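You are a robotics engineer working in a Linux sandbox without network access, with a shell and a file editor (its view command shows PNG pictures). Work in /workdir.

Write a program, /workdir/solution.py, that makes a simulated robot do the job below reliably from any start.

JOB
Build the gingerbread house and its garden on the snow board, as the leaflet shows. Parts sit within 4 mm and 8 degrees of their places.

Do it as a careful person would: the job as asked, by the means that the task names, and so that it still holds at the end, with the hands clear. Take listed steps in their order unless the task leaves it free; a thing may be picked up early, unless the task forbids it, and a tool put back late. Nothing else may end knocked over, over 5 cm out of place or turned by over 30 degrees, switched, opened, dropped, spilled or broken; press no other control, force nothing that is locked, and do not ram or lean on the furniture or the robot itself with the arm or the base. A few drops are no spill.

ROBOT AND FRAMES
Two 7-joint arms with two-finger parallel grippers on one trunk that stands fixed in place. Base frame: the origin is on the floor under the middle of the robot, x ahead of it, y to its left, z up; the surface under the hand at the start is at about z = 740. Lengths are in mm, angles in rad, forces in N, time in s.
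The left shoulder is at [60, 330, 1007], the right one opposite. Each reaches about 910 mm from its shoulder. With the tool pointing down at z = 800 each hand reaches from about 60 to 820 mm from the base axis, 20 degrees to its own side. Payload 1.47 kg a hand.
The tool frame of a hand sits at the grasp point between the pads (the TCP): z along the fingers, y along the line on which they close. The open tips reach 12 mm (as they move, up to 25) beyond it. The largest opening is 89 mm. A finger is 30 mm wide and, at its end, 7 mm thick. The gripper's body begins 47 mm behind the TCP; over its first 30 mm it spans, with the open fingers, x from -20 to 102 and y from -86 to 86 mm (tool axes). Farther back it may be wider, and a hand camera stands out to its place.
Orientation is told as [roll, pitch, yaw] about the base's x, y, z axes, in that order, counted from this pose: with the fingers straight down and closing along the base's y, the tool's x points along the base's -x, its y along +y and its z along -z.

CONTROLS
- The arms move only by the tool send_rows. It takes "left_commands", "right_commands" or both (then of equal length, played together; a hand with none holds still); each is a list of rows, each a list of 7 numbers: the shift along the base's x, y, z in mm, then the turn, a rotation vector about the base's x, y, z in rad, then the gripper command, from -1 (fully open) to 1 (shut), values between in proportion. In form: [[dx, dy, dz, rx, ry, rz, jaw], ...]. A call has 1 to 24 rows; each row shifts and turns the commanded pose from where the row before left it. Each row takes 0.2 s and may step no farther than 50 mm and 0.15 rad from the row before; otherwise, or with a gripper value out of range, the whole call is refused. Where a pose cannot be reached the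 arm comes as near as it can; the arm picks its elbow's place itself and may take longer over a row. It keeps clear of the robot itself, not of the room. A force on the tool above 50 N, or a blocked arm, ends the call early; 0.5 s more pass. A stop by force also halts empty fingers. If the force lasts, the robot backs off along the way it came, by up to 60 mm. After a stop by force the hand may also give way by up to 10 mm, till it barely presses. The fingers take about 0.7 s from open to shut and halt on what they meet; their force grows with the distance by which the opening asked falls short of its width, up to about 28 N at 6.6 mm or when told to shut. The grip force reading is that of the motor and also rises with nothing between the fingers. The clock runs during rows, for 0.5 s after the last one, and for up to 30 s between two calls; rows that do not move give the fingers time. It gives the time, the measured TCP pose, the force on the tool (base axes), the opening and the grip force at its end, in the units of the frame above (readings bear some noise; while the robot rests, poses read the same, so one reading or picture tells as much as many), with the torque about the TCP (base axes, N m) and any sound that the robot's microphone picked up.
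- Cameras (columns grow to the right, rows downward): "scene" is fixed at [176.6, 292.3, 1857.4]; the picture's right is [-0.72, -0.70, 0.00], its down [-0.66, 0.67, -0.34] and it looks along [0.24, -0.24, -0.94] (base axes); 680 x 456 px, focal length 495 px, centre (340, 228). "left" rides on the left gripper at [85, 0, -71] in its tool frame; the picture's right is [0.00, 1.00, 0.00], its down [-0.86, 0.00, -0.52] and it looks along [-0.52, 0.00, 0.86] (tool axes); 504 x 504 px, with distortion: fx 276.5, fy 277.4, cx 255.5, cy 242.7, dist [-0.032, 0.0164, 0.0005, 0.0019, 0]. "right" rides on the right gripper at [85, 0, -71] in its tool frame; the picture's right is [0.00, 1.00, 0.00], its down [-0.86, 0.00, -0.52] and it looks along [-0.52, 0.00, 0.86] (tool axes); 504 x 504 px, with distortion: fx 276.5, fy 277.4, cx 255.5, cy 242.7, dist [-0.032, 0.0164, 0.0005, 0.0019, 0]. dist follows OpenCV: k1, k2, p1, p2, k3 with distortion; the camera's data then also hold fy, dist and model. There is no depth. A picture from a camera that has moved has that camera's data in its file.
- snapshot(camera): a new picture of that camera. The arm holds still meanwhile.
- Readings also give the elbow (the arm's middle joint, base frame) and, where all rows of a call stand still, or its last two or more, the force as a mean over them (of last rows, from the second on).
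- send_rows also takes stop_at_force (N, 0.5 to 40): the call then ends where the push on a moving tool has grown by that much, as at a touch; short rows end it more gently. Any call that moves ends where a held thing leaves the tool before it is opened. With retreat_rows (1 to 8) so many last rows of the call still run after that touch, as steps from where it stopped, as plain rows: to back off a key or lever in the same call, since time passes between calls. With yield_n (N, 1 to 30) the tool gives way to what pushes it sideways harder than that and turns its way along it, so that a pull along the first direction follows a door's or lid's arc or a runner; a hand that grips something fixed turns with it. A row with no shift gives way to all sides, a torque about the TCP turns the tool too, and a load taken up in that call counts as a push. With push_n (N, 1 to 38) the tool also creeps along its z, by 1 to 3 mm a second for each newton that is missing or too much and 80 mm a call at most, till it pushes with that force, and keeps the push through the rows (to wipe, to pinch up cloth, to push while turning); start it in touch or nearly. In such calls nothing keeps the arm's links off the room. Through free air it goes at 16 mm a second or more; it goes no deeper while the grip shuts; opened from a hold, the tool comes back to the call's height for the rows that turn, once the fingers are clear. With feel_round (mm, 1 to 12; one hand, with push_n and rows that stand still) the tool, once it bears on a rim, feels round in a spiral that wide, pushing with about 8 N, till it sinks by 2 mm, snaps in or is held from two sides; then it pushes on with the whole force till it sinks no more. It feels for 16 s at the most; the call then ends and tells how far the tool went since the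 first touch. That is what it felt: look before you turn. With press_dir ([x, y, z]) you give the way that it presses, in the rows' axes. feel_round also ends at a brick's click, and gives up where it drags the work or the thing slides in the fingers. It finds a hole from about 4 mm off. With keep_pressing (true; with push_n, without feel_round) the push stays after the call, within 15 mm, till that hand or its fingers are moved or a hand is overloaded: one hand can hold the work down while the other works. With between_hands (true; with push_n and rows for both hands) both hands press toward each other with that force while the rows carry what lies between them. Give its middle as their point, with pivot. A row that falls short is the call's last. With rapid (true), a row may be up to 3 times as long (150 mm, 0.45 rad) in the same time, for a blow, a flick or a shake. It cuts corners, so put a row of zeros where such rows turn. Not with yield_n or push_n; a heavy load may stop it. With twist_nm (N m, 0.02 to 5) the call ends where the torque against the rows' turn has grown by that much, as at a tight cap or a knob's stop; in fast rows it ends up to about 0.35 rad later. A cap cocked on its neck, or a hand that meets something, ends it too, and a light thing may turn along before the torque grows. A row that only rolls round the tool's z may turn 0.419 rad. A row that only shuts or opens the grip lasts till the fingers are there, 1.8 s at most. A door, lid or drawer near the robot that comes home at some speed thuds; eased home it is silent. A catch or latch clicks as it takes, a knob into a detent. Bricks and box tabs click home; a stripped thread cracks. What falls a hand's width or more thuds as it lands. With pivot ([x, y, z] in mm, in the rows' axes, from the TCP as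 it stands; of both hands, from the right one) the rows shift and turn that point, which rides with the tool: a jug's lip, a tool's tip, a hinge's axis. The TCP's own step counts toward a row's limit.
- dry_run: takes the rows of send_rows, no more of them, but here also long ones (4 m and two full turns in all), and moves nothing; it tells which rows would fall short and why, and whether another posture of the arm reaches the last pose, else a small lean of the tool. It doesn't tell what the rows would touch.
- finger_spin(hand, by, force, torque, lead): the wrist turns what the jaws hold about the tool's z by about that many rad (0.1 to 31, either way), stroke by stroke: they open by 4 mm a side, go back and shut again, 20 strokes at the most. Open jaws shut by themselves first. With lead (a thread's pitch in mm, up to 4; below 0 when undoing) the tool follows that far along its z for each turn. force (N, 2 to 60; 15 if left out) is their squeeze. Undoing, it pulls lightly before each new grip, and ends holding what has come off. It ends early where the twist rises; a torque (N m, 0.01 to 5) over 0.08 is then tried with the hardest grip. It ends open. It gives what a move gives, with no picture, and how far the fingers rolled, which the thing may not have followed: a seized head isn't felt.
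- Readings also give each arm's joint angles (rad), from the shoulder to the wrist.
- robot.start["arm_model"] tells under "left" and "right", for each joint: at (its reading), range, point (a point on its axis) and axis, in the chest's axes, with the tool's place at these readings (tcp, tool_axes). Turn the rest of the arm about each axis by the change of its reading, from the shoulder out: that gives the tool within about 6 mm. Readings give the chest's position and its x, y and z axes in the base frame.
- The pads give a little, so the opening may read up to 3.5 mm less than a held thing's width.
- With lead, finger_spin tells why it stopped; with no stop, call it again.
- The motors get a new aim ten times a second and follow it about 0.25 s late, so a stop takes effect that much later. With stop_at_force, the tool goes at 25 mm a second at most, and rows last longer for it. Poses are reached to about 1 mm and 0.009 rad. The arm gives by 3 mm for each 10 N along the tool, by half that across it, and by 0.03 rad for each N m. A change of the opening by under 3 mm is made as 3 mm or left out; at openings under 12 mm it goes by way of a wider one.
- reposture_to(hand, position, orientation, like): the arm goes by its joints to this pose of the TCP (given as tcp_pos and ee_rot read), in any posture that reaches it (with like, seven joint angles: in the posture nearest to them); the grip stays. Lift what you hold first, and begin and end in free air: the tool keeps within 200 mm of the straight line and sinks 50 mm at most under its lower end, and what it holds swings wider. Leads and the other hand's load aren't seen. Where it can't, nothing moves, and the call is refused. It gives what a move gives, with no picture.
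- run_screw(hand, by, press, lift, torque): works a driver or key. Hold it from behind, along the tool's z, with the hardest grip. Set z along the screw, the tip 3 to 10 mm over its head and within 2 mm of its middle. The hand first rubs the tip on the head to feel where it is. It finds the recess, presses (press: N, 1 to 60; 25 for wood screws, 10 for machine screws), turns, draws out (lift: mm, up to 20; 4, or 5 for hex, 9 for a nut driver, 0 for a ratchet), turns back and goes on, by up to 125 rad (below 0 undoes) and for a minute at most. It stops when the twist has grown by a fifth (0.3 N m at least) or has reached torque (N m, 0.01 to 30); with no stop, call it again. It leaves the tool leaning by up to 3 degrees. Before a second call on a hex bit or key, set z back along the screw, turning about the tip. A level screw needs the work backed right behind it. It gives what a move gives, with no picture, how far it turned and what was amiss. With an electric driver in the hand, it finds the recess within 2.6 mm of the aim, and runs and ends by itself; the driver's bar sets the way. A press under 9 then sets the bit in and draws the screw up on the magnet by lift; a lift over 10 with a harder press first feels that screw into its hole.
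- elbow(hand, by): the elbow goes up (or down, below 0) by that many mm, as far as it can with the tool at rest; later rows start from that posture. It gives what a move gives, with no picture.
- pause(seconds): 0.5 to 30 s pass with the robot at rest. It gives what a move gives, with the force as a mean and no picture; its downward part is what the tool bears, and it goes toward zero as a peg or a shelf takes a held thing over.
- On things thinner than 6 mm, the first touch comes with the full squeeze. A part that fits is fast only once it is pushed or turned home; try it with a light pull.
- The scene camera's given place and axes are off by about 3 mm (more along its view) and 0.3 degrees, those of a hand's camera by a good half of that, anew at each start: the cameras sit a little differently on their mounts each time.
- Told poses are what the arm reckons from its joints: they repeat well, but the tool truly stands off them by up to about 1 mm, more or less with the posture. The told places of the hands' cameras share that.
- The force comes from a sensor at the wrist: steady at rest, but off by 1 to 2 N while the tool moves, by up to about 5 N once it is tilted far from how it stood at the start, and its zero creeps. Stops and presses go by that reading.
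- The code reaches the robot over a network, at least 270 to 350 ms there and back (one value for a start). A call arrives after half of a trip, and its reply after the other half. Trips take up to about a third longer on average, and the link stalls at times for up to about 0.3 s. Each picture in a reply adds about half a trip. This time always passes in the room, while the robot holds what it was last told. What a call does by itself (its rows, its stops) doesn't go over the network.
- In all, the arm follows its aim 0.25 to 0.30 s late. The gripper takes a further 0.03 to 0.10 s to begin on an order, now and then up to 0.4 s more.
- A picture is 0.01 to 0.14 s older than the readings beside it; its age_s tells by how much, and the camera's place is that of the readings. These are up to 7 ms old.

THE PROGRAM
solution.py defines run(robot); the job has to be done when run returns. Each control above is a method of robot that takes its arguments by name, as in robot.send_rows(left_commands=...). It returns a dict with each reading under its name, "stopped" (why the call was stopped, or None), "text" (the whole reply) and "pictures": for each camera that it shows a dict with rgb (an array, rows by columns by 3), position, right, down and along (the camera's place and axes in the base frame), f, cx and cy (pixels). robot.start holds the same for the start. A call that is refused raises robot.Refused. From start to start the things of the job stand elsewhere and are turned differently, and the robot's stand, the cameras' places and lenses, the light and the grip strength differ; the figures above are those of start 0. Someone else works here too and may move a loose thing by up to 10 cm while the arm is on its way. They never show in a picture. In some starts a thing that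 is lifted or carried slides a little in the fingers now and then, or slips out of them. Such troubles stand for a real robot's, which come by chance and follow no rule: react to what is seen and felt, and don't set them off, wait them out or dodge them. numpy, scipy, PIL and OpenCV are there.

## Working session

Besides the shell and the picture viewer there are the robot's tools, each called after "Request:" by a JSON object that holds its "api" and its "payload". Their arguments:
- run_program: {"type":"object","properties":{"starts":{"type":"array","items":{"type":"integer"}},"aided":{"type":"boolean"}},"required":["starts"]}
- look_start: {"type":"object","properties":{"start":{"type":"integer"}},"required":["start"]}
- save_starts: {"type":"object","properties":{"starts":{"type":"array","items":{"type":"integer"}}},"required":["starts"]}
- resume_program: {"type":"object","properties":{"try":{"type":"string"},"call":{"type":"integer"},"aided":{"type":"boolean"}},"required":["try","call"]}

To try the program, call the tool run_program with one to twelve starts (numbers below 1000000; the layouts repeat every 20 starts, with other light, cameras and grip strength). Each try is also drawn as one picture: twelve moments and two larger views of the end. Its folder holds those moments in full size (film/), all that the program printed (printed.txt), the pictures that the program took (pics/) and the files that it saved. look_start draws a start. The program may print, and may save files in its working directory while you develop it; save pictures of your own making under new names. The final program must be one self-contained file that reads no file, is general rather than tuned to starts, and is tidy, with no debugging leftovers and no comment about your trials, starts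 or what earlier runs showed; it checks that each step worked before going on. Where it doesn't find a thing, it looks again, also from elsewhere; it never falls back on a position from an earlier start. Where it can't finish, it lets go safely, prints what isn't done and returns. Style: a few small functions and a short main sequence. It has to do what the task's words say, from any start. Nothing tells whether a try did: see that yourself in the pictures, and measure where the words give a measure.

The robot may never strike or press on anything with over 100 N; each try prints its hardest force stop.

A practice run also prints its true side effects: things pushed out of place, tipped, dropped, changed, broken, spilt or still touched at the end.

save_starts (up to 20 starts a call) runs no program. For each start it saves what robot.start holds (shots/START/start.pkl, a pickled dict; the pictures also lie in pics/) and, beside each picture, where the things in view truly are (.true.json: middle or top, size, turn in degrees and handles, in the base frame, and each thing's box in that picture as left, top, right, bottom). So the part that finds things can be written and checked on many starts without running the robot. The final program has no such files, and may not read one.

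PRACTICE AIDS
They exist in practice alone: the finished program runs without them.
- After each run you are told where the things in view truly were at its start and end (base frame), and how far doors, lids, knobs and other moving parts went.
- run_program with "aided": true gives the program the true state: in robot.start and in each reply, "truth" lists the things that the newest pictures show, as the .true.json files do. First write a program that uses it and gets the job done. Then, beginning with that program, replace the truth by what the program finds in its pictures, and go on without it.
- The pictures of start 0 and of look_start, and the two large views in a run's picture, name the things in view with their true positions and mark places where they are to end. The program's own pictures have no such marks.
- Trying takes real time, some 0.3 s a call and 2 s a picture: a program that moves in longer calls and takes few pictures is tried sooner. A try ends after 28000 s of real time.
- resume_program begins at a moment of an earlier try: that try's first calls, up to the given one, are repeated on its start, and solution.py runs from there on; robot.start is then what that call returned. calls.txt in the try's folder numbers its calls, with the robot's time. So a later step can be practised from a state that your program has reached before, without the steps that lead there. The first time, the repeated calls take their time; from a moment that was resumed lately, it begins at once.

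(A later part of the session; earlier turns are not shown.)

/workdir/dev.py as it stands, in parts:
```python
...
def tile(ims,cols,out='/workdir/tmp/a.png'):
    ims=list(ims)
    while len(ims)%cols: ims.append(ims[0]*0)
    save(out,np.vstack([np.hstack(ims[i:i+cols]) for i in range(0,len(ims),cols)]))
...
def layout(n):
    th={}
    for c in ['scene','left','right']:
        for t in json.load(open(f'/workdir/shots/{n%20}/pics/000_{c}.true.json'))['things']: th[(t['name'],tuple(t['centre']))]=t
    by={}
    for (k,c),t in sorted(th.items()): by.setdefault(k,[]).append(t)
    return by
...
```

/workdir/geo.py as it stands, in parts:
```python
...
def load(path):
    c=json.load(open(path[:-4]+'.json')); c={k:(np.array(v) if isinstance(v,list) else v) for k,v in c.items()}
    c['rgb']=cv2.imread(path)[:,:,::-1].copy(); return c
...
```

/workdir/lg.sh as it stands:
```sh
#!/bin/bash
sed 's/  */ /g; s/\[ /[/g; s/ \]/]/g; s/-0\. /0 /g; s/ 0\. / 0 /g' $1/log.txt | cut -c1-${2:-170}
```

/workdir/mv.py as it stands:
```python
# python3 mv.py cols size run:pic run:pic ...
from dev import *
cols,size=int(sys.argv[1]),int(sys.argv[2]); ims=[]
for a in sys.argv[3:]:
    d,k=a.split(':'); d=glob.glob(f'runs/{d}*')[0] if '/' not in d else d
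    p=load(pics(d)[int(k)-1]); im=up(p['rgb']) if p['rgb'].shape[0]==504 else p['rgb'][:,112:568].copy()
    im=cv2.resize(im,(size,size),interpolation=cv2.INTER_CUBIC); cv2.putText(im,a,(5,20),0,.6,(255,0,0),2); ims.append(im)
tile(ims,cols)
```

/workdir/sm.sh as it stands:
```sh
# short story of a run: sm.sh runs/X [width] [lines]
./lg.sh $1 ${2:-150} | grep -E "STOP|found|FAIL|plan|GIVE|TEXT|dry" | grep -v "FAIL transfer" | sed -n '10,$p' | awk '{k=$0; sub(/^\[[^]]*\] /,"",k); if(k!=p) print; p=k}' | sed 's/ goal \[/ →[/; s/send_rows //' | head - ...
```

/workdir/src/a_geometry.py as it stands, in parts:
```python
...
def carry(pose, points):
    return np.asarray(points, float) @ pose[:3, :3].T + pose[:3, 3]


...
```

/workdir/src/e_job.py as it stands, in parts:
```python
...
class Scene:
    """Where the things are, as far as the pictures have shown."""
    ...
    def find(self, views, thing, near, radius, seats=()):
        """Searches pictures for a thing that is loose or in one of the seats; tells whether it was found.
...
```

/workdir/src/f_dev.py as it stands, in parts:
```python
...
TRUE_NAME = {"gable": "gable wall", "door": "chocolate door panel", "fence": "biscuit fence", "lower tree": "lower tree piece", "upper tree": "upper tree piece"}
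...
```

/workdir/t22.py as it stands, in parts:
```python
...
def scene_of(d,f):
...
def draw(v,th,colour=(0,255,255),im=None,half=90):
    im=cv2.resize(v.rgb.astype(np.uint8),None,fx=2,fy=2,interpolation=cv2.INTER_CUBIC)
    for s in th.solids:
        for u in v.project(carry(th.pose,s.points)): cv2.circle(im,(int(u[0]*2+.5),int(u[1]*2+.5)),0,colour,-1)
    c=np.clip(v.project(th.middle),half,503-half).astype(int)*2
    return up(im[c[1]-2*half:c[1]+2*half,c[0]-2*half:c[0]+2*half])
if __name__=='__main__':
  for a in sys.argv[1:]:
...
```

```bash
cd /workdir && export OMP_NUM_THREADS=1; ./lg.sh runs/022_start126 200 | grep -A14 "plan yellow" | head -40; python3 mv.py 2 504 022_start126:121 022_start126:122; python3 -c "
from dev import *
for n in range(20):
    L=layout(n)
    print(n,[(t['centre'],t['yaw'],t['tilt']) for k in L if 'lolli' in k for t in L[k]])
"
```

```text
[1837.1 c896 p120] plan yellow lollipop: right cost 2.17 grip 0 goal [27. -80. 32. 0 0. 15.]
[1850.9 c902 p121] fit yellow lollipop d [0.4 -2. 1.6 -1.7 0 0.4] share 0.35 n 191 true: [-7.8 -1.4 1.1] yaw -58 tilt 103/78
[1850.9 c902 p121] found yellow lollipop None [646.1 -508.1 768.3 0 51.7 -101.1] 0.74 true: [-0.3 -0.4 -5.3] yaw -84 tilt 103/52
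[1850.9 c902 p121] plan yellow lollipop: right cost 1.73 grip 0 goal [27. -80. 32. 0 0. 15.]
[1861.3 c907 p122] fit yellow lollipop d [-2.6 0.6 -3.4 -2.9 0.1 2.3] share 0.89 n 180 true: [2.3 -0.1 -1.9] yaw -88 tilt 103/52
[1870.6 c912 p122] grip 0.8 width 17.3 force 0.0
[1873.2 c914 p122] grip 1.5 width 17.3 force 0.1
[1875.8 c916 p122] grip 2.2 width 16.0 force 0.1
[1875.8 c916 p122] FAIL transfer the fingers missed it 0.1 16.0
[1875.8 c916 p122] FAIL the fingers missed it true: [2.3 -0.1 -1.9] yaw -88 tilt 103/52
[1880.8 c918 p122] == yellow lollipop
[1880.8 c918 p122] plan yellow lollipop: right cost 1.96 grip 1 goal [27. -80. 32. 0 0. 0.]
[1886.8 c922 p123] fit yellow lollipop d [-1. -0.1 -1.4 0.4 0 -0.3] share 0.88 n 187 true: [3.4 -0.1 -0.5] yaw -87 tilt 103/52
[1896.1 c927 p123] grip 0.8 width 17.3 force 0.0
[1898.6 c929 p123] grip 1.5 width 17.3 force 0.0
[1901.2 c931 p123] grip 2.2 width 16.4 force 0.1
[1901.2 c931 p123] FAIL transfer the fingers missed it 0.1 16.4
[1901.2 c931 p123] FAIL the fingers missed it true: [3.4 -0.1 -0.5] yaw -87 tilt 103/52
[1906.2 c933 p123] == yellow lollipop
[1906.2 c933 p123] plan yellow lollipop: right cost 2.23 grip 0 goal [27. -80. 32. 0 0. 15.]
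[1911.3 c937 p124] fit yellow lollipop d [0.6 0.1 0.8 -0.2 0 0.1] share 0.88 n 179 true: [2.7 -0.2 -1.3] yaw -87 tilt 103/52
[1920.5 c942 p124] grip 0.8 width 17.3 force 0.2
[1923.1 c944 p124] grip 1.5 width 17.3 force 0.1
[1925.7 c946 p124] grip 2.2 width 16.4 force 0.1
[1925.7 c946 p124] FAIL transfer the fingers missed it 0.1 16.4
[1925.7 c946 p124] FAIL the fingers missed it true: [2.7 -0.2 -1.3] yaw -87 tilt 103/52
[1930.7 c948 p124] == yellow lollipop
[1930.7 c948 p124] plan yellow lollipop: right cost 2.46 grip 1 goal [27. -80. 32. 0 0. 0.]
[1936.5 c952 p125] fit yellow lollipop d [-0.9 -0.2 -1.2 0 0 0.] share 0.83 n 188 true: [3.6 0.1 -0.1] yaw -87 tilt 103/52
[1946.2 c957 p125] grip 0.8 width 17.3 force 0.2
[1948.8 c959 p125] grip 1.5 width 17.3 force 0.0
[1951.4 c961 p125] grip 2.2 width 16.4 force 0.0
[1951.4 c961 p125] FAIL transfer the fingers missed it 0.0 16.4
[1951.4 c961 p125] FAIL the fingers missed it true: [3.6 0.1 -0.1] yaw -87 tilt 103/52
[1956.4 c963 p125] == yellow lollipop
[1956.4 c963 p125] plan yellow lollipop: right cost 2.73 grip 0 goal [27. -80. 32. 0 0. 15.]
[1961.5 c967 p126] fit yellow lollipop d [1. 0 1.3 0.2 0 -0.1] share 0.87 n 179 true: [2.6 0 -1.3] yaw -87 tilt 103/52
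[1970.8 c972 p126] grip 0.8 width 17.3 force 0.1
[1973.4 c974 p126] grip 1.5 width 17.3 force 0.1
[1976.0 c976 p126] grip 2.2 width 16.4 force 0.1
0 [([578.0, -43.0, 748.0], -138.0, 78), ([260.0, 78.0, 748.0], -23.0, 78)]
1 [([694.0, -195.0, 748.0], -12.0, 78), ([692.0, -373.0, 748.0], 13.0, 78)]
2 [([249.0, 37.0, 748.0], -88.0, 78), ([595.0, -28.0, 748.0], -70.0, 78)]
3 [([334.0, -165.0, 748.0], -97.0, 78), ([728.0, -259.0, 748.0], -22.0, 78)]
4 [([299.0, 137.0, 748.0], 3.0, 78), ([312.0, -18.0, 748.0], -9.0, 78)]
5 [([337.0, -69.0, 748.0], -14.0, 78), ([323.0, 197.0, 748.0], -41.0, 78)]
6 [([399.0, -455.0, 748.0], 44.0, 78), ([646.0, -491.0, 755.0], -5.0, 103)]
7 [([280.0, -129.0, 748.0], -137.0, 78), ([573.0, -463.0, 748.0], 105.0, 78)]
8 [([357.0, -312.0, 748.0], 12.0, 78), ([279.0, -153.0, 748.0], 9.0, 78)]
9 [([635.0, -452.0, 748.0], 67.0, 78), ([746.0, -105.0, 748.0], 134.0, 78)]
10 [([287.0, -192.0, 748.0], -63.0, 78), ([292.0, 46.0, 748.0], 171.0, 78)]
11 [([512.0, -89.0, 748.0], -41.0, 78), ([630.0, -232.0, 748.0], -33.0, 78)]
12 [([403.0, -413.0, 748.0], -68.0, 78), ([344.0, -127.0, 748.0], -92.0, 78)]
13 [([299.0, -158.0, 748.0], -179.0, 78), ([325.0, -14.0, 748.0], 17.0, 78)]
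14 [([695.0, -185.0, 748.0], 85.0, 78), ([670.0, -57.0, 748.0], 153.0, 78)]
15 [([309.0, 3.0, 748.0], 83.0, 78), ([311.0, -72.0, 748.0], -106.0, 78)]
16 [([399.0, -443.0, 748.0], 104.0, 78), ([256.0, -308.0, 748.0], -109.0, 78)]
17 [([748.0, -271.0, 748.0], 173.0, 78), ([346.0, -161.0, 748.0], 144.0, 78)]
18 [([749.0, -54.0, 748.0], 108.0, 78), ([769.0, -150.0, 748.0], -162.0, 78)]
19 [([522.0, -414.0, 748.0], -122.0, 78), ([610.0, -180.0, 748.0], -84.0, 78)]
```

View /workdir/tmp/a.png

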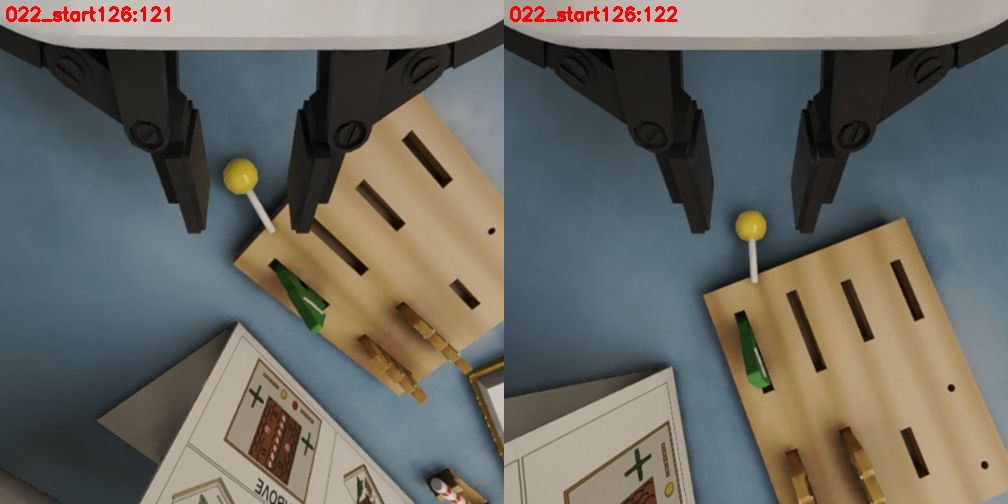

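```bash
cd /workdir && ./sm.sh runs/022_start125 170 36; echo; ./sm.sh runs/022_start127 170 40
```

```text
[22.2 c14 p2] plan gable: left cost 0.28 grip 9 →[0. 68. -12. 0 0. 0.]
[71.0 c27 p3] STOP test drop in row 4 of 16
[71.0 c27 p3] FAIL test drop in row 4 of 16 true: [-63. 2.1 -170.5] yaw 4 tilt 0/0
[96.2 c42 p6] found gable None [630. 395.1 818.4 109.9 77.6 35.1] 0.28 true: [-11.7 -12.8 4.] yaw 68 tilt 21/94
[96.2 c42 p6] FAIL no grip reaches both its place and its goal true: [-34.1 71. -53.7] yaw -76 tilt 6/90
[150.6 c58 p9] found gable None [672.8 336.4 743.5 28.1 2.4 -75.9] 0.20 true: [1.5 1.6 21.] yaw -1 tilt 21/28
[150.6 c58 p9] plan gable: left cost 2.78 grip 20 →[0. 68. -12. 0 0. 180.]
[167.3 c65 p10] FAIL the fingers met something on the way down true: [-1.9 3.1 21.5] yaw 0 tilt 21/29
[172.1 c67 p10] plan gable: left cost 3.05 grip 18 →[0. 68. -12. 0 0. 180.]
[182.0 c73 p11] FAIL the fingers met something on the way down true: [-2.4 3.8 20.7] yaw 1 tilt 21/28
[186.9 c75 p11] plan gable: left cost 3.60 grip 19 →[0. 68. -12. 0 0. 180.]
[191.7 c79 p12] found gable None [661.1 385.1 827.1 118.2 -45.5 -16.2] 0.10 true: [-8.8 33.6 -8.2] yaw -61 tilt 21/109
[224.0 c94 p14] found gable None [562. -265.5 834.9 126.8 -41.2 152.9] 0.14 true: [151.4 196.3 462.8] yaw -49 tilt 6/117
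[250.9 c108 p16] found gable None [587.5 -279.7 840. 141.8 -51.2 146.4] 0.16 true: [172.8 243.5 450.8] yaw -42 tilt 6/119
[250.9 c108 p16] FAIL no grip reaches both its place and its goal true: [37.8 71. -606.6] yaw -76 tilt 6/90
[280.6 c125 p19] found gable None [558.6 -258.9 823.1 126.1 -17.1 143.7] 0.05 true: [280.9 215.2 390.5] yaw -40 tilt 6/124
[310.5 c138 p21] found gable None [584.5 188.6 794.6 91.6 58.5 18.3] 0.16 true: [19.2 65.3 -181.6] yaw 86 tilt 6/91
[337.3 c152 p23] found gable None [573.1 -276. 855.9 145.4 -52.4 139.3] 0.14 true: [183.7 217.2 456.4] yaw -35 tilt 6/120
[363.5 c166 p25] found gable None [577.1 188.9 792. 87.7 52.6 15.] 0.16 true: [24.4 72.6 -178.6] yaw 89 tilt 6/89
[363.5 c166 p25] FAIL it is not to be seen true: [37.8 71. -673.8] yaw -76 tilt 6/90
[396.5 c184 p28] found gable None [535.5 -140.3 776. 95.7 25.4 32.6] 0.09 true: [265.8 133.3 -425.5] yaw 71 tilt 6/95
[427.1 c197 p30] found gable None [581.8 156.4 817.5 123.5 50.5 50.6] 0.12 true: [94.6 48.7 -191.8] yaw 53 tilt 6/111
[453.0 c211 p32] found gable None [587.3 -276.4 837. 133.3 -57.8 156.9] 0.12 true: [91.4 244.5 466.8] yaw -53 tilt 6/111
[479.9 c225 p34] found gable None [607. 51.8 799.3 87.8 -45.5 -162.3] 0.16 true: [-50.6 62.9 185.9] yaw 86 tilt 6/88
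[505.1 c240 p37] found gable None [621.2 360.1 841.1 145.5 50.6 74.7] 0.16 true: [-6.3 -2.1 -22.9] yaw 28 tilt 21/122
[505.1 c240 p37] FAIL it is not to be seen true: [25.6 71. -267.8] yaw -76 tilt 6/90
[539.6 c256 p40] found gable None [677.1 181.3 787.2 33.7 -48.1 -105.7] 0.12 true: [-57. -1.3 72.5] yaw 29 tilt 21/56
[574.2 c271 p42] found gable None [615.7 31.7 803.9 102.6 -47.9 179.3] 0.11 true: [11. 65.1 210.5] yaw -75 tilt 6/98
[605.0 c286 p44] found gable None [582.6 -271.7 843.6 151.9 -56. 133.3] 0.14 true: [202.9 209.5 446.] yaw -29 tilt 6/120
[632.7 c300 p46] found gable None [617.6 39.8 801.4 99. -50. -173.7] 0.12 true: [-7.7 71.5 200.8] yaw -82 tilt 6/96
[632.7 c300 p46] FAIL it is not to be seen true: [25.6 71. -335.1] yaw -76 tilt 6/90
[668.3 c318 p49] found gable None [517.7 -143.3 760.8 90. -0.1 31.4] 0.07 true: [322.2 52.4 -409.9] yaw 73 tilt 6/90
[697.8 c331 p51] found gable None [533.8 -218.6 881.6 158.3 -9.4 112.6] 0.13 true: [446.3 207.8 168.5] yaw -9 tilt 6/156
[728.8 c346 p53] found gable None [583.6 -270.3 840.7 148.6 -59.1 137.6] 0.13 true: [169. 213.9 454.6] yaw -34 tilt 6/116
[756.7 c360 p55] found gable None [612.6 54.7 799.9 94.9 -51.9 -169.5] 0.13 true: [-19.2 69.3 185.4] yaw -86 tilt 6/93
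[756.7 c360 p55] FAIL it is not to be seen true: [25.6 71. -402.3] yaw -76 tilt 6/90

[22.7 c14 p2] plan door: right cost 0.60 grip 0 →[0. -35. -12. 0 0. 0.]
[77.6 c31 p3] STOP test drop in row 4 of 18
[77.6 c31 p3] FAIL test drop in row 4 of 18 true: [0.5 -2. -246.3] yaw 0 tilt 0/0
[106.4 c48 p6] found door None [430.6 -228.3 759.2 90.1 0 -90.9] 0.66 true: [-0.8 1.9 -1.4] yaw 1 tilt 90/90
[106.4 c48 p6] plan door: left cost 3.86 grip 6 →[0. -35. -12. 0 0. 0.]
[199.2 c91 p10] plan lower tree: right cost 0.41 grip 9 →[-113. -22. -12. 0 0. 180.]
[273.3 c127 p14] plan lower tree: right cost 0.40 grip 9 →[113. -22. -12. 0 0. 180.]
[306.0 c143 p15] STOP test drop in row 5 of 24
[306.0 c143 p15] FAIL test drop in row 5 of 24 true: [10.5 -0.6 -242.7] yaw -8 tilt 0/0
[338.9 c161 p18] found lower tree garden rack [428.8 -330.7 746.1 -1.7 -0.4 -90.1] 0.33 true: [-2.5 1.2 5.4] yaw 2 tilt 15/2
[338.9 c161 p18] plan lower tree: right cost 0.66 grip 0 →[113. -22. -12. 0 0. 0.]
[646.8 c301 p35] FAIL it does not go in true: [-5.2 -8.7 -10.2] yaw -0 tilt 9/0
[681.8 c320 p38] found lower tree garden rack [428.5 -332.8 747.2 -3.3 0.1 -90.2] 0.38 true: [1.1 0.6 5.4] yaw 0 tilt 18/3
[681.8 c320 p38] plan lower tree: right cost 0.77 grip 4 →[113. -22. -12. 0 0. 180.]
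[703.5 c328 p39] FAIL the fingers met something on the way down true: [1.3 -5. 4.8] yaw 0 tilt 18/9
[708.5 c330 p39] plan lower tree: right cost 0.99 grip 13 →[113. -22. -12. 0 0. 0.]
[727.4 c338 p40] FAIL the fingers met something on the way down true: [-0.9 -6. 4.7] yaw -0 tilt 18/10
[732.7 c340 p40] plan lower tree: right cost 1.13 grip 12 →[113. -22. -12. 0 0. 0.]
[742.0 c345 p41] FAIL it is not in its place true: [-5.1 37. -27.8] yaw -90 tilt 18/90
[781.8 c365 p44] found lower tree garden rack [429.2 -332. 746.5 -2.9 0 -90.2] 0.33 true: [2. 0.1 6.] yaw 0 tilt 18/3
[781.8 c365 p44] plan lower tree: right cost 0.86 grip 12 →[113. -22. -12. 0 0. 0.]
[1093.0 c507 p61] FAIL it does not go in true: [-2.3 -7.2 -9.8] yaw -0 tilt 11/2
[1134.1 c527 p64] found lower tree garden rack [430.9 -332.8 746.2 -2.7 -0.1 -89.8] 0.30 true: [5.3 0.4 7.3] yaw -0 tilt 21/3
[1134.1 c527 p64] plan lower tree: right cost 0.90 grip 3 →[113. -22. -12. 0 0. 180.]
[1210.3 c561 p68] plan upper tree: right cost 0.25 grip 0 →[-113. -22. 1. 0 0. -90.]
[1274.4 c593 p72] plan upper tree: right cost 0.12 grip 9 →[113. -22. 1. 0 0. 90.]
[1304.8 c609 p73] STOP test drop in row 6 of 22
[1304.8 c609 p73] FAIL test drop in row 6 of 22 true: [73.8 1.2 -219.5] yaw -23 tilt 0/3
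[1334.5 c625 p76] found upper tree None [510. -337.3 759.7 90. 0 -93.] 0.61 true: [-0.6 1.3 -2.9] yaw -2 tilt 90/90
[1334.5 c625 p76] plan upper tree: right cost 3.39 grip 18 →[113. -22. 1. 0 0. -90.]
[1457.5 c689 p83] found upper tree None [392.2 -88.5 806.2 38.6 -69.9 89.2] 0.21 true: [-4.2 -2.3 0.2] yaw -87 tilt 114/74
[1457.5 c689 p83] plan upper tree: right cost 0.84 grip 10 →[113. -22. 1. 0 0. 90.]
[1473.6 c695 p84] found upper tree None [403. -105.7 800.4 138.2 37. -99.2] 0.23 true: [-1.4 -1.7 -51.9] yaw -79 tilt 114/127
[1473.6 c695 p84] FAIL no grip reaches both its place and its goal true: [31.9 68. -7.1] yaw 2 tilt 114/90
[1506.2 c713 p87] found upper tree None [414.8 -84.5 824.2 124.6 5.2 5.2] 0.32 true: [-1.3 5.6 -2.2] yaw -3 tilt 114/124
[1506.2 c713 p87] plan upper tree: right cost 2.40 grip 32 →[324. -416. 743. 90. 0 -45.]
[1575.9 c735 p88] plan upper tree: right cost 3.70 grip 18 →[113. -22. 1. 0 0. -90.]
[1650.4 c771 p91] FAIL it slipped out of the fingers true: [2.5 0.2 53.9] yaw -0 tilt 1/0
[1690.4 c791 p94] found upper tree None [415.7 -48.4 758.7 49.2 -0.8 -29.5] 0.50 true: [2.1 6.6 1.7] yaw 2 tilt 42/49
[1690.4 c791 p94] plan upper tree: right cost 1.99 grip 1 →[113. -22. 1. 0 0. -90.]
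```

```bash
cd /workdir && export OMP_NUM_THREADS=1; cat mv.py; ./sm.sh runs/022_start128 150 22; echo; ./sm.sh runs/022_start129 150 20; echo;  ./sm.sh runs/022_start131 150 20
```

```text
# python3 mv.py cols size run:pic run:pic ...
from dev import *
cols,size=int(sys.argv[1]),int(sys.argv[2]); ims=[]
for a in sys.argv[3:]:
    d,k=a.split(':'); d=glob.glob(f'runs/{d}*')[0] if '/' not in d else d
    p=load(pics(d)[int(k)-1]); im=up(p['rgb']) if p['rgb'].shape[0]==504 else p['rgb'][:,112:568].copy()
    im=cv2.resize(im,(size,size),interpolation=cv2.INTER_CUBIC); cv2.putText(im,a,(5,20),0,.6,(255,0,0),2); ims.append(im)
tile(ims,cols)
[22.6 c14 p2] plan door: left cost 0.46 grip 3 →[0. -35. -12. 0 0. 0.]
[71.6 c27 p3] STOP test drop in row 4 of 24
[71.6 c27 p3] FAIL test drop in row 4 of 24 true: [0.4 -0.5 -246.1] yaw -0 tilt 0/0
[101.3 c44 p6] found door None [562.2 -161.2 760.9 90.1 0.1 -81.] 0.76 true: [0.1 0.1 0.6] yaw 0 tilt 90/90
[101.3 c44 p6] plan door: right cost 3.28 grip 6 →[0. -35. -12. 0 0. 0.]
[180.7 c81 p10] plan lower tree: right cost 0.15 grip 0 →[-113. -22. -12. 0 0. 180.]
[207.6 c95 p11] STOP test drop in row 4 of 17
[207.6 c95 p11] FAIL test drop in row 4 of 17 true: [51. 2.9 -241.7] yaw -0 tilt 0/1
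[230.5 c110 p14] found lower tree None [527.3 -273.4 770.9 120.7 2.6 -87.1] 0.60 true: [0.1 -0.9 0.1] yaw -1 tilt 117/121
[230.5 c110 p14] plan lower tree: right cost 3.10 grip 50 →[607.5 -420. 743. 90. 0 -90.]
[302.1 c132 p15] plan lower tree: right cost 3.14 grip 18 →[-113. -22. -12. 0 0. 180.]
[374.0 c169 p19] plan lower tree: right cost 0.66 grip 2 →[113. -22. -12. 0 0. 180.]
[440.2 c202 p23] plan upper tree: right cost 0.12 grip 9 →[-113. -22. 1. 0 0. -90.]
[470.7 c216 p24] STOP test drop in row 7 of 24
[470.7 c216 p24] FAIL test drop in row 7 of 24 true: [74.9 -6. -222.9] yaw -24 tilt 0/1
[499.6 c232 p27] found upper tree None [599.6 -230.3 757.8 0.2 0.2 -70.6] 0.48 true: [-0.6 -0.3 0.2] yaw -1 tilt 0/0
[499.6 c232 p27] plan upper tree: right cost 0.12 grip 0 →[-113. -22. 1. 0 0. 90.]
[561.6 c262 p31] plan upper tree: right cost 0.96 grip 9 →[113. -22. 1. 0 0. -90.]
[617.2 c290 p35] plan fence: right cost 0.14 grip 0 →[-85. -82. -12. 0 0. 180.]
[642.2 c303 p36] STOP test drop in row 5 of 18
[642.2 c303 p36] FAIL test drop in row 5 of 18 true: [35.2 3. -254.4] yaw -0 tilt 0/1
[669.3 c319 p39] found fence None [546. -38.2 780.7 179.2 -2.2 -172.4] 0.31 true: [-38.5 -123. -13.6] yaw -90 tilt 0/178

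[31.2 c16 p2] plan door: right cost 1.10 grip 3 →[0. -35. -12. 0 0. 180.]
[134.0 c56 p6] plan lower tree: right cost 0.22 grip 9 →[-113. -22. -12. 0 0. 180.]
[201.9 c89 p10] plan lower tree: right cost 0.26 grip 9 →[113. -22. -12. 0 0. 180.]
[232.0 c103 p11] STOP test drop in row 4 of 24
[232.0 c103 p11] FAIL test drop in row 4 of 24 true: [0.1 -1.3 -243.2] yaw 0 tilt 0/0
[260.5 c119 p14] found lower tree None [614.5 -341.2 755.4 -0.6 -0.5 98.1] 0.27 true: [-3.7 -0.1 -8.8] yaw -8 tilt 13/1
[260.5 c119 p14] plan lower tree: right cost 0.09 grip 0 →[113. -22. -12. 0 0. 0.]
[271.7 c124 p15] found lower tree None [621.9 -345.3 757.5 11.2 6. -89.9] 0.30 true: [-2.1 -3.6 -10.1] yaw -0 tilt 13/13
[271.7 c124 p15] plan lower tree: right cost 0.13 grip 0 →[113. -22. -12. 0 0. 0.]
[525.9 c246 p24] FAIL it does not go in true: [2. -8.9 -30.8] yaw 0 tilt 1/8
[558.2 c264 p27] found lower tree None [541. -117.3 758.8 1.5 -4.7 107.] 0.39 true: [0.3 1.2 -4.2] yaw 0 tilt 15/5
[558.2 c264 p27] plan lower tree: right cost 0.34 grip 1 →[113. -22. -12. 0 0. 180.]
[617.4 c297 p31] plan upper tree: right cost 0.18 grip 0 →[-113. -22. 1. 0 0. -90.]
[677.1 c327 p35] plan upper tree: right cost 0.08 grip 0 →[113. -22. 1. 0 0. -90.]
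[704.7 c341 p36] STOP test drop in row 7 of 23
[704.7 c341 p36] FAIL test drop in row 7 of 23 true: [45.6 92.6 -220.9] yaw 25 tilt 0/1
[728.8 c356 p39] found upper tree None [667.6 -307.1 758.4 -0.7 0.6 -107.1] 0.55 true: [-1.9 0.6 -0.5] yaw -1 tilt 0/1
[728.8 c356 p39] plan upper tree: right cost 0.07 grip 9 →[113. -22. 1. 0 0. 90.]
[785.5 c385 p43] plan fence: right cost 0.19 grip 0 →[-85. -82. -12. 0 0. 0.]
[809.3 c398 p44] STOP test drop in row 5 of 21

[24.3 c14 p2] plan door: left cost 0.87 grip 3 →[0. -35. -12. 0 0. 180.]
[77.5 c31 p3] STOP test drop in row 4 of 24
[77.5 c31 p3] FAIL test drop in row 4 of 24 true: [0.5 -25.1 -247.4] yaw 0 tilt 0/6
[108.1 c49 p6] found door None [467.3 -225.2 761.3 90. -0.1 -174.3] 0.32 true: [9.3 10.6 1.2] yaw 84 tilt 69/90
[108.1 c49 p6] plan door: right cost 2.18 grip 48 →[640. -430. 743. 90. 0 180.]
[146.3 c54 p7] found door None [462. -173.8 782.5 111.4 10.5 2.4] 0.33 true: [-5.8 -3.3 -6.3] yaw 88 tilt 69/111
[146.3 c54 p7] FAIL no grip reaches both its place and its goal true: [-6.2 29. -36.8] yaw -90 tilt 69/90
[180.9 c72 p10] found door None [455.2 -169. 761.1 90. -0.2 5.7] 0.35 true: [-2.7 10.9 -4.2] yaw 84 tilt 69/90
[180.9 c72 p10] plan door: right cost 2.12 grip 49 →[661.2 -358.8 743. 90. 0 -45.]
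[221.1 c78 p11] found door None [478.2 -218.5 786.6 110.2 -40.3 -166.5] 0.38 true: [3.6 -11.1 4.2] yaw 76 tilt 69/105
[221.1 c78 p11] FAIL no grip reaches both its place and its goal true: [-10.2 29. -27.7] yaw -90 tilt 69/90
[257.9 c97 p14] found door None [467.7 -225.4 761.7 90. 0.1 -174.1] 0.33 true: [9.5 10.3 1.5] yaw 84 tilt 69/90
[257.9 c97 p14] plan door: right cost 2.20 grip 48 →[640. -410. 743. 90. 0 180.]
[298.0 c103 p15] found door None [458. -222. 761.1 90. 0 -162.4] 0.36 true: [-5.3 10.9 -3.4] yaw 72 tilt 69/90
[330.4 c120 p15] plan door: right cost 3.44 grip 6 →[0. -35. -12. 0 0. 0.]
[342.5 c126 p16] found door None [657.8 -356.7 756.1 -67.7 -87.7 139.6] 0.25 true: [-0.5 0.6 -3.3] yaw -68 tilt 90/89
[342.5 c126 p16] FAIL no grip reaches both its place and its goal true: [0.5 13. -33.3] yaw 72 tilt 90/90
[381.6 c145 p19] found door None [515.3 -240.7 773.7 94.3 29.3 -174.5] 0.21 true: [-95.7 -85.2 -177.5] yaw 67 tilt 90/94
[381.6 c145 p19] FAIL no grip reaches both its place and its goal true: [135.5 13. 141.2] yaw 72 tilt 90/90
[443.4 c162 p22] found door None [641.2 -411.5 751.4 159.8 89.4 -127.9] 0.40 true: [-4.9 1.6 0.4] yaw 20 tilt 90/91
```

```bash
cd /workdir && export OMP_NUM_THREADS=1; python3 mv.py 4 380 022_start125:4 022_start125:5 022_start125:6 022_start125:10 022_start127:16 022_start127:17 022_start127:18 022_start127:19
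```

```text
(no output)
```

View /workdir/tmp/a.png

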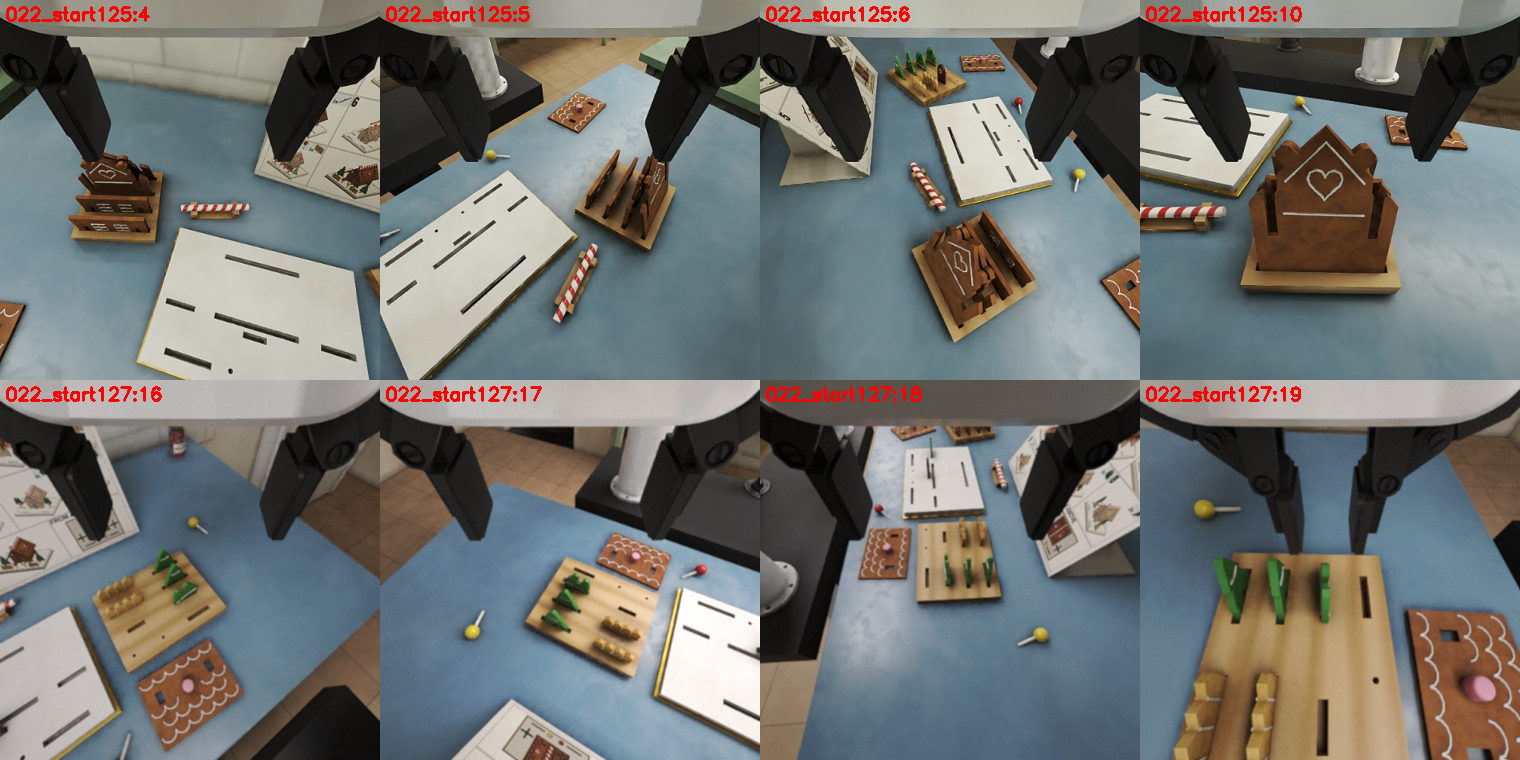

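```bash
cd /workdir && export OMP_NUM_THREADS=1; ls runs/*/finds.pkl | tr '\n' ' '; cat > t26.py <<'EOF'
# builds the list of finder cases -> tmp/cases.pkl
from t22 import *
cases=[]
for fn in sorted(glob.glob('runs/*/finds.pkl')):
    d=os.path.dirname(fn); F=pickle.load(open(fn,'rb')); seen=[]
    for k,f in enumerate(F):
        n,pose,base,found,sway=f['things'][f['index']]
        if not any(sway) or f['radius']>600: continue
        name=TRUE_NAME.get(n,TRUE_NAME.get(n.split()[-1],n))
        ts=[t for t in f['truth'] if t['name']==name and t['centre'][2]>700]
        twins=[p for i,(m,p,b,fo,s) in enumerate(f['things']) if m==n and i!=f['index']]
        if twins and ts:
            sc=Scene(); part=[p for p in sc.parts if p.name==n][0]
            mid=carry(twins[0],part.solids[0].middle)
            near=min(ts,key=lambda t:np.linalg.norm(t['centre']-mid))
            if np.linalg.norm(near['centre']-mid)<15: ts=[t for t in ts if t is not near]
        if len(ts)!=1: continue
        t=ts[0]
        if np.hypot(*(np.array(t['centre'][:2])-f['near']))>min(170,f['radius']): continue
        key=(n,len(f['views']),*t['centre'])
        same=[s for s in seen if s[:2]==key[:2] and np.linalg.norm(np.subtract(s[2:],key[2:]))<4]
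        if len(same)>=1: continue
        seen.append(key); cases.append((d,k,t))
        print(len(cases)-1,d[5:],k,n,[v[0] for v in f['views']],t['centre'],t['yaw'],t['tilt'])
pickle.dump(cases,open('tmp/cases.pkl','wb'))
EOF
python3 t26.py
```

```text
runs/021_start102/finds.pkl runs/021_start103/finds.pkl runs/021_start107/finds.pkl runs/021_start109/finds.pkl runs/021_start110/finds.pkl runs/021_start112/finds.pkl runs/021_start113/finds.pkl runs/021_start114/finds.pkl runs/021_start115/finds.pkl runs/021_start116/finds.pkl runs/021_start118/finds.pkl runs/021_start119/finds.pkl runs/022_start120/finds.pkl runs/022_start121/finds.pkl runs/022_start122/finds.pkl runs/022_start123/finds.pkl runs/022_start124/finds.pkl runs/022_start125/finds.pkl runs/022_start126/finds.pkl runs/022_start127/finds.pkl runs/022_start128/finds.pkl runs/022_start129/finds.pkl runs/022_start130/finds.pkl runs/022_start131/finds.pkl 0 021_start102 9 upper tree [8, 9] [438.0, 10.0, 794.0] -154.0 0
1 021_start107 9 door [7, 8] [428.0, -276.0, 774.0] 87.0 90
2 021_start107 10 door [9] [428.0, -276.0, 774.0] 87.0 90
3 021_start107 12 lower tree [13, 14] [402.0, -248.0, 761.0] -38.0 90
4 021_start110 9 roof panel [28, 29] [419.0, 392.0, 751.0] 6.0 0
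5 021_start114 9 roof panel [12, 13] [431.0, 349.0, 751.0] -164.0 0
6 021_start119 9 roof panel [24, 25] [320.0, -319.0, 751.0] -3.0 0
7 022_start120 9 gable [4, 5, 6] [596.0, 381.0, 828.0] -106.0 0
8 022_start120 10 side wall [16, 17, 18] [528.0, 406.0, 777.0] -92.0 0
9 022_start120 11 red lollipop [28, 29, 30] [582.0, -59.0, 748.0] -150.0 78
10 022_start121 9 gable [8, 9, 10] [590.0, 217.0, 814.0] -82.0 11
11 022_start121 10 side wall [20, 21, 22] [461.0, 162.0, 757.0] -69.0 110
12 022_start121 11 yellow lollipop [38, 39, 40] [701.0, -386.0, 748.0] 15.0 78
13 022_start122 9 gable [4, 5, 6] [541.0, 304.0, 815.0] -106.0 0
14 022_start122 10 side wall [20, 21, 22] [431.0, 326.0, 790.0] -109.0 0
15 022_start123 9 gable [8, 9, 10] [611.0, 276.0, 803.0] -127.0 53
16 022_start123 10 gable [11] [611.0, 276.0, 803.0] -127.0 53
17 022_start123 47 side wall [69, 70, 71] [627.0, 316.0, 777.0] -127.0 6
18 022_start123 115 yellow lollipop [190, 191, 192] [713.0, -410.0, 748.0] 92.0 79
19 022_start124 9 gable [4, 5, 6] [636.0, 390.0, 814.0] -107.0 0
20 022_start124 10 gable [12, 13, 14] [651.0, 336.0, 763.0] -107.0 90
21 022_start124 16 side wall [31, 32, 33] [563.0, 412.0, 783.0] -107.0 6
22 022_start125 9 gable [4, 5, 6] [635.0, 322.0, 822.0] -77.0 21
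23 022_start125 11 gable [12] [635.0, 322.0, 822.0] -77.0 21
24 022_start126 9 door [4, 5, 6] [566.0, -336.0, 772.0] -80.0 67
25 022_start126 47 lower tree [92, 93, 94] [544.0, -437.0, 775.0] -80.0 0
26 022_start126 48 lower tree [100, 101, 102] [529.0, 6.0, 763.0] 69.0 90
27 022_start126 49 lower tree [104] [651.0, 30.0, 753.0] 30.0 100
28 022_start126 50 lower tree [105, 106, 107] [651.0, 30.0, 753.0] 30.0 100
29 022_start126 51 yellow lollipop [121] [649.0, -491.0, 755.0] -5.0 103
30 022_start127 9 door [4, 5, 6] [402.0, -227.0, 761.0] -90.0 90
31 022_start127 10 lower tree [16, 17, 18] [431.0, -328.0, 779.0] -88.0 15
32 022_start127 11 lower tree [36, 37, 38] [431.0, -334.0, 780.0] -90.0 18
33 022_start127 13 lower tree [62, 63, 64] [433.0, -338.0, 781.0] -90.0 21
34 022_start127 14 upper tree [74, 75, 76] [479.0, -335.0, 761.0] -95.0 90
35 022_start127 15 upper tree [81, 82, 83] [415.0, -114.0, 811.0] -178.0 114
36 022_start127 16 upper tree [84] [415.0, -114.0, 811.0] -178.0 114
37 022_start127 18 upper tree [92, 93, 94] [406.0, -69.0, 787.0] -28.0 42
38 022_start127 19 upper tree [105, 106, 107] [415.0, -128.0, 798.0] -179.0 39
39 022_start127 20 fence [113, 114, 115] [560.0, -229.0, 743.0] -93.0 90
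40 022_start128 9 door [4, 5, 6] [532.0, -166.0, 761.0] -81.0 90
41 022_start128 10 lower tree [12, 13, 14] [504.0, -274.0, 756.0] -88.0 117
42 022_start128 11 upper tree [25, 26, 27] [599.0, -230.0, 792.0] -72.0 0
43 022_start128 12 fence [37, 38, 39] [600.0, -155.0, 769.0] -82.0 0
44 022_start129 9 lower tree [12, 13, 14] [615.0, -345.0, 774.0] -90.0 13
45 022_start129 10 lower tree [15] [615.0, -345.0, 774.0] -90.0 13
46 022_start129 11 lower tree [25, 26, 27] [541.0, -119.0, 782.0] -73.0 15
47 022_start129 12 upper tree [37, 38, 39] [669.0, -306.0, 792.0] -108.0 0
48 022_start129 13 fence [45, 46, 47] [681.0, -244.0, 765.0] -94.0 73
49 022_start130 9 door [4, 5, 6] [431.0, 56.0, 776.0] -164.0 90
50 022_start130 10 lower tree [15, 16, 17] [467.0, -366.0, 756.0] -104.0 118
51 022_start130 11 upper tree [28, 29, 30] [595.0, -396.0, 784.0] -103.0 39
52 022_start130 12 fence [44, 45, 46] [684.0, -312.0, 743.0] -103.0 90
53 022_start131 9 door [4, 5, 6] [455.0, -195.0, 772.0] -90.0 69
54 022_start131 10 door [7] [455.0, -195.0, 772.0] -90.0 69
55 022_start131 15 door [16] [649.0, -382.0, 756.0] 72.0 90
56 022_start131 16 door [17, 18, 19] [649.0, -382.0, 756.0] 72.0 90
57 022_start131 18 upper tree [33, 34, 35] [476.0, -329.0, 761.0] 11.0 90
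58 022_start131 19 fence [45, 46, 47] [495.0, -204.0, 769.0] -90.0 0
```

```bash
cd /workdir && export OMP_NUM_THREADS=1; cat > t27.py <<'EOF'
# finder benchmark: python3 t27.py [v] [case ...]
from t22 import *
import multiprocessing, io, contextlib
cv2.setNumThreads(1)
cases=pickle.load(open('tmp/cases.pkl','rb'))
def setup(i):
    d,k,t=cases[i]; f=pickle.load(open(d+'/finds.pkl','rb'))[k]
    if len(f['views'][0])<5: return None
    sc,th,vs=scene_of(d,f); return sc,th,vs,f,t
def one(i):
    sc,th,vs,f,t=setup(i); t0=time.process_time(); out=io.StringIO()
    with contextlib.redirect_stdout(out):
        ok=sc.find(vs,th,f['near'],f['radius'],[(sc.board,th.goals[0]),th.home] if len(vs)>1 else [])
    pts=th.points; mid=carry(th.pose,(pts.min(0)+pts.max(0))/2); err=np.linalg.norm(mid-t['centre']); tilt=np.degrees(np.arccos(th.pose[2,2]))
    text=out.getvalue(); score=text.split('found')[-1].split(']')[1].split()[0]
    good=ok and err<(4.5 if 'lolli' not in th.name else 6) and abs(tilt-t['tilt'])<5.5
    return i,good,f"{i:2d} {'ok ' if good else 'BAD'} {th.name:11s} v{len(vs)} s {score} err {err:5.1f} tilt {tilt:3.0f}/{t['tilt']:3d} {th.base.name if th.base else ''} {time.process_time()-t0:.0f}s",text,[draw(v,th,half=60 if len(vs)>1 else 120) for v in vs]
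if __name__=='__main__':
    ids=[int(a) for a in sys.argv[1:] if a.isdigit()] or [i for i in range(len(cases)) if len(pickle.load(open(cases[i][0]+'/finds.pkl','rb'))[cases[i][1]]['views'])>1]
    res=multiprocessing.Pool(2).map(one,ids,1); ims=[]
    for i,good,line,text,im in res:
        if verbose: print(text,end='')
        if not good or len(ids)<20: print(line)
        if not good or len(ids)<9:
            for m in (im+im+im)[:3]: ims.append(cv2.resize(m,(240,240))); cv2.putText(ims[-1],str(i),(5,20),0,.6,(255,0,0),2)
    print(sum(r[1] for r in res),'of',len(res),'scores',sorted(float(r[2].split(' s ')[1].split()[0]) for r in res if r[1])[:8],'time',np.mean([float(r[2].split()[-1][:-1]) for r in res]).round(1))
    if ims: tile(ims,6)
EOF
time python3 t27.py
```

```text
 1 BAD door        v2 s 0.25 err   2.6 tilt 118/ 90  1s
 3 BAD lower tree  v2 s 0.68 err   1.3 tilt  82/ 90  1s
10 BAD gable       v3 s 0.29 err   9.1 tilt   3/ 11 wall rack 3s
14 BAD side wall   v3 s 0.30 err   3.5 tilt 179/  0  2s
15 BAD gable       v3 s 0.20 err  25.3 tilt 112/ 53  3s
17 BAD side wall   v3 s 0.15 err  71.5 tilt  90/  6  2s
21 BAD side wall   v3 s 0.35 err   6.4 tilt   0/  6 wall rack 2s
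22 BAD gable       v3 s 0.28 err  17.8 tilt  94/ 21  2s
24 BAD door        v3 s 0.31 err   2.8 tilt  93/ 67  2s
31 BAD lower tree  v3 s 0.33 err   6.1 tilt   2/ 15 garden rack 2s
32 BAD lower tree  v3 s 0.38 err   5.6 tilt   3/ 18 garden rack 2s
33 BAD lower tree  v3 s 0.30 err   9.1 tilt   3/ 21 garden rack 2s
35 BAD upper tree  v3 s 0.21 err   4.8 tilt  74/114  2s
37 BAD upper tree  v3 s 0.50 err   7.1 tilt  49/ 42  2s
38 BAD upper tree  v3 s 0.20 err  19.8 tilt   0/ 39 snow board 2s
43 BAD fence       v3 s 0.31 err 129.6 tilt 178/  0  2s
44 BAD lower tree  v3 s 0.27 err   9.6 tilt   1/ 13  2s
46 BAD lower tree  v3 s 0.39 err   4.4 tilt   5/ 15  2s
48 BAD fence       v3 s 0.19 err 250.7 tilt  36/ 73  2s
53 BAD door        v3 s 0.32 err  14.2 tilt  90/ 69  2s
56 BAD door        v3 s 0.21 err 218.9 tilt  94/ 90  2s
58 BAD fence       v3 s 0.26 err 211.6 tilt 169/  0  2s
28 of 50 scores [0.29, 0.31, 0.33, 0.44, 0.47, 0.48, 0.49, 0.54] time 2.2
real	1m4.535s
user	2m4.169s
sys	0m1.814s
```

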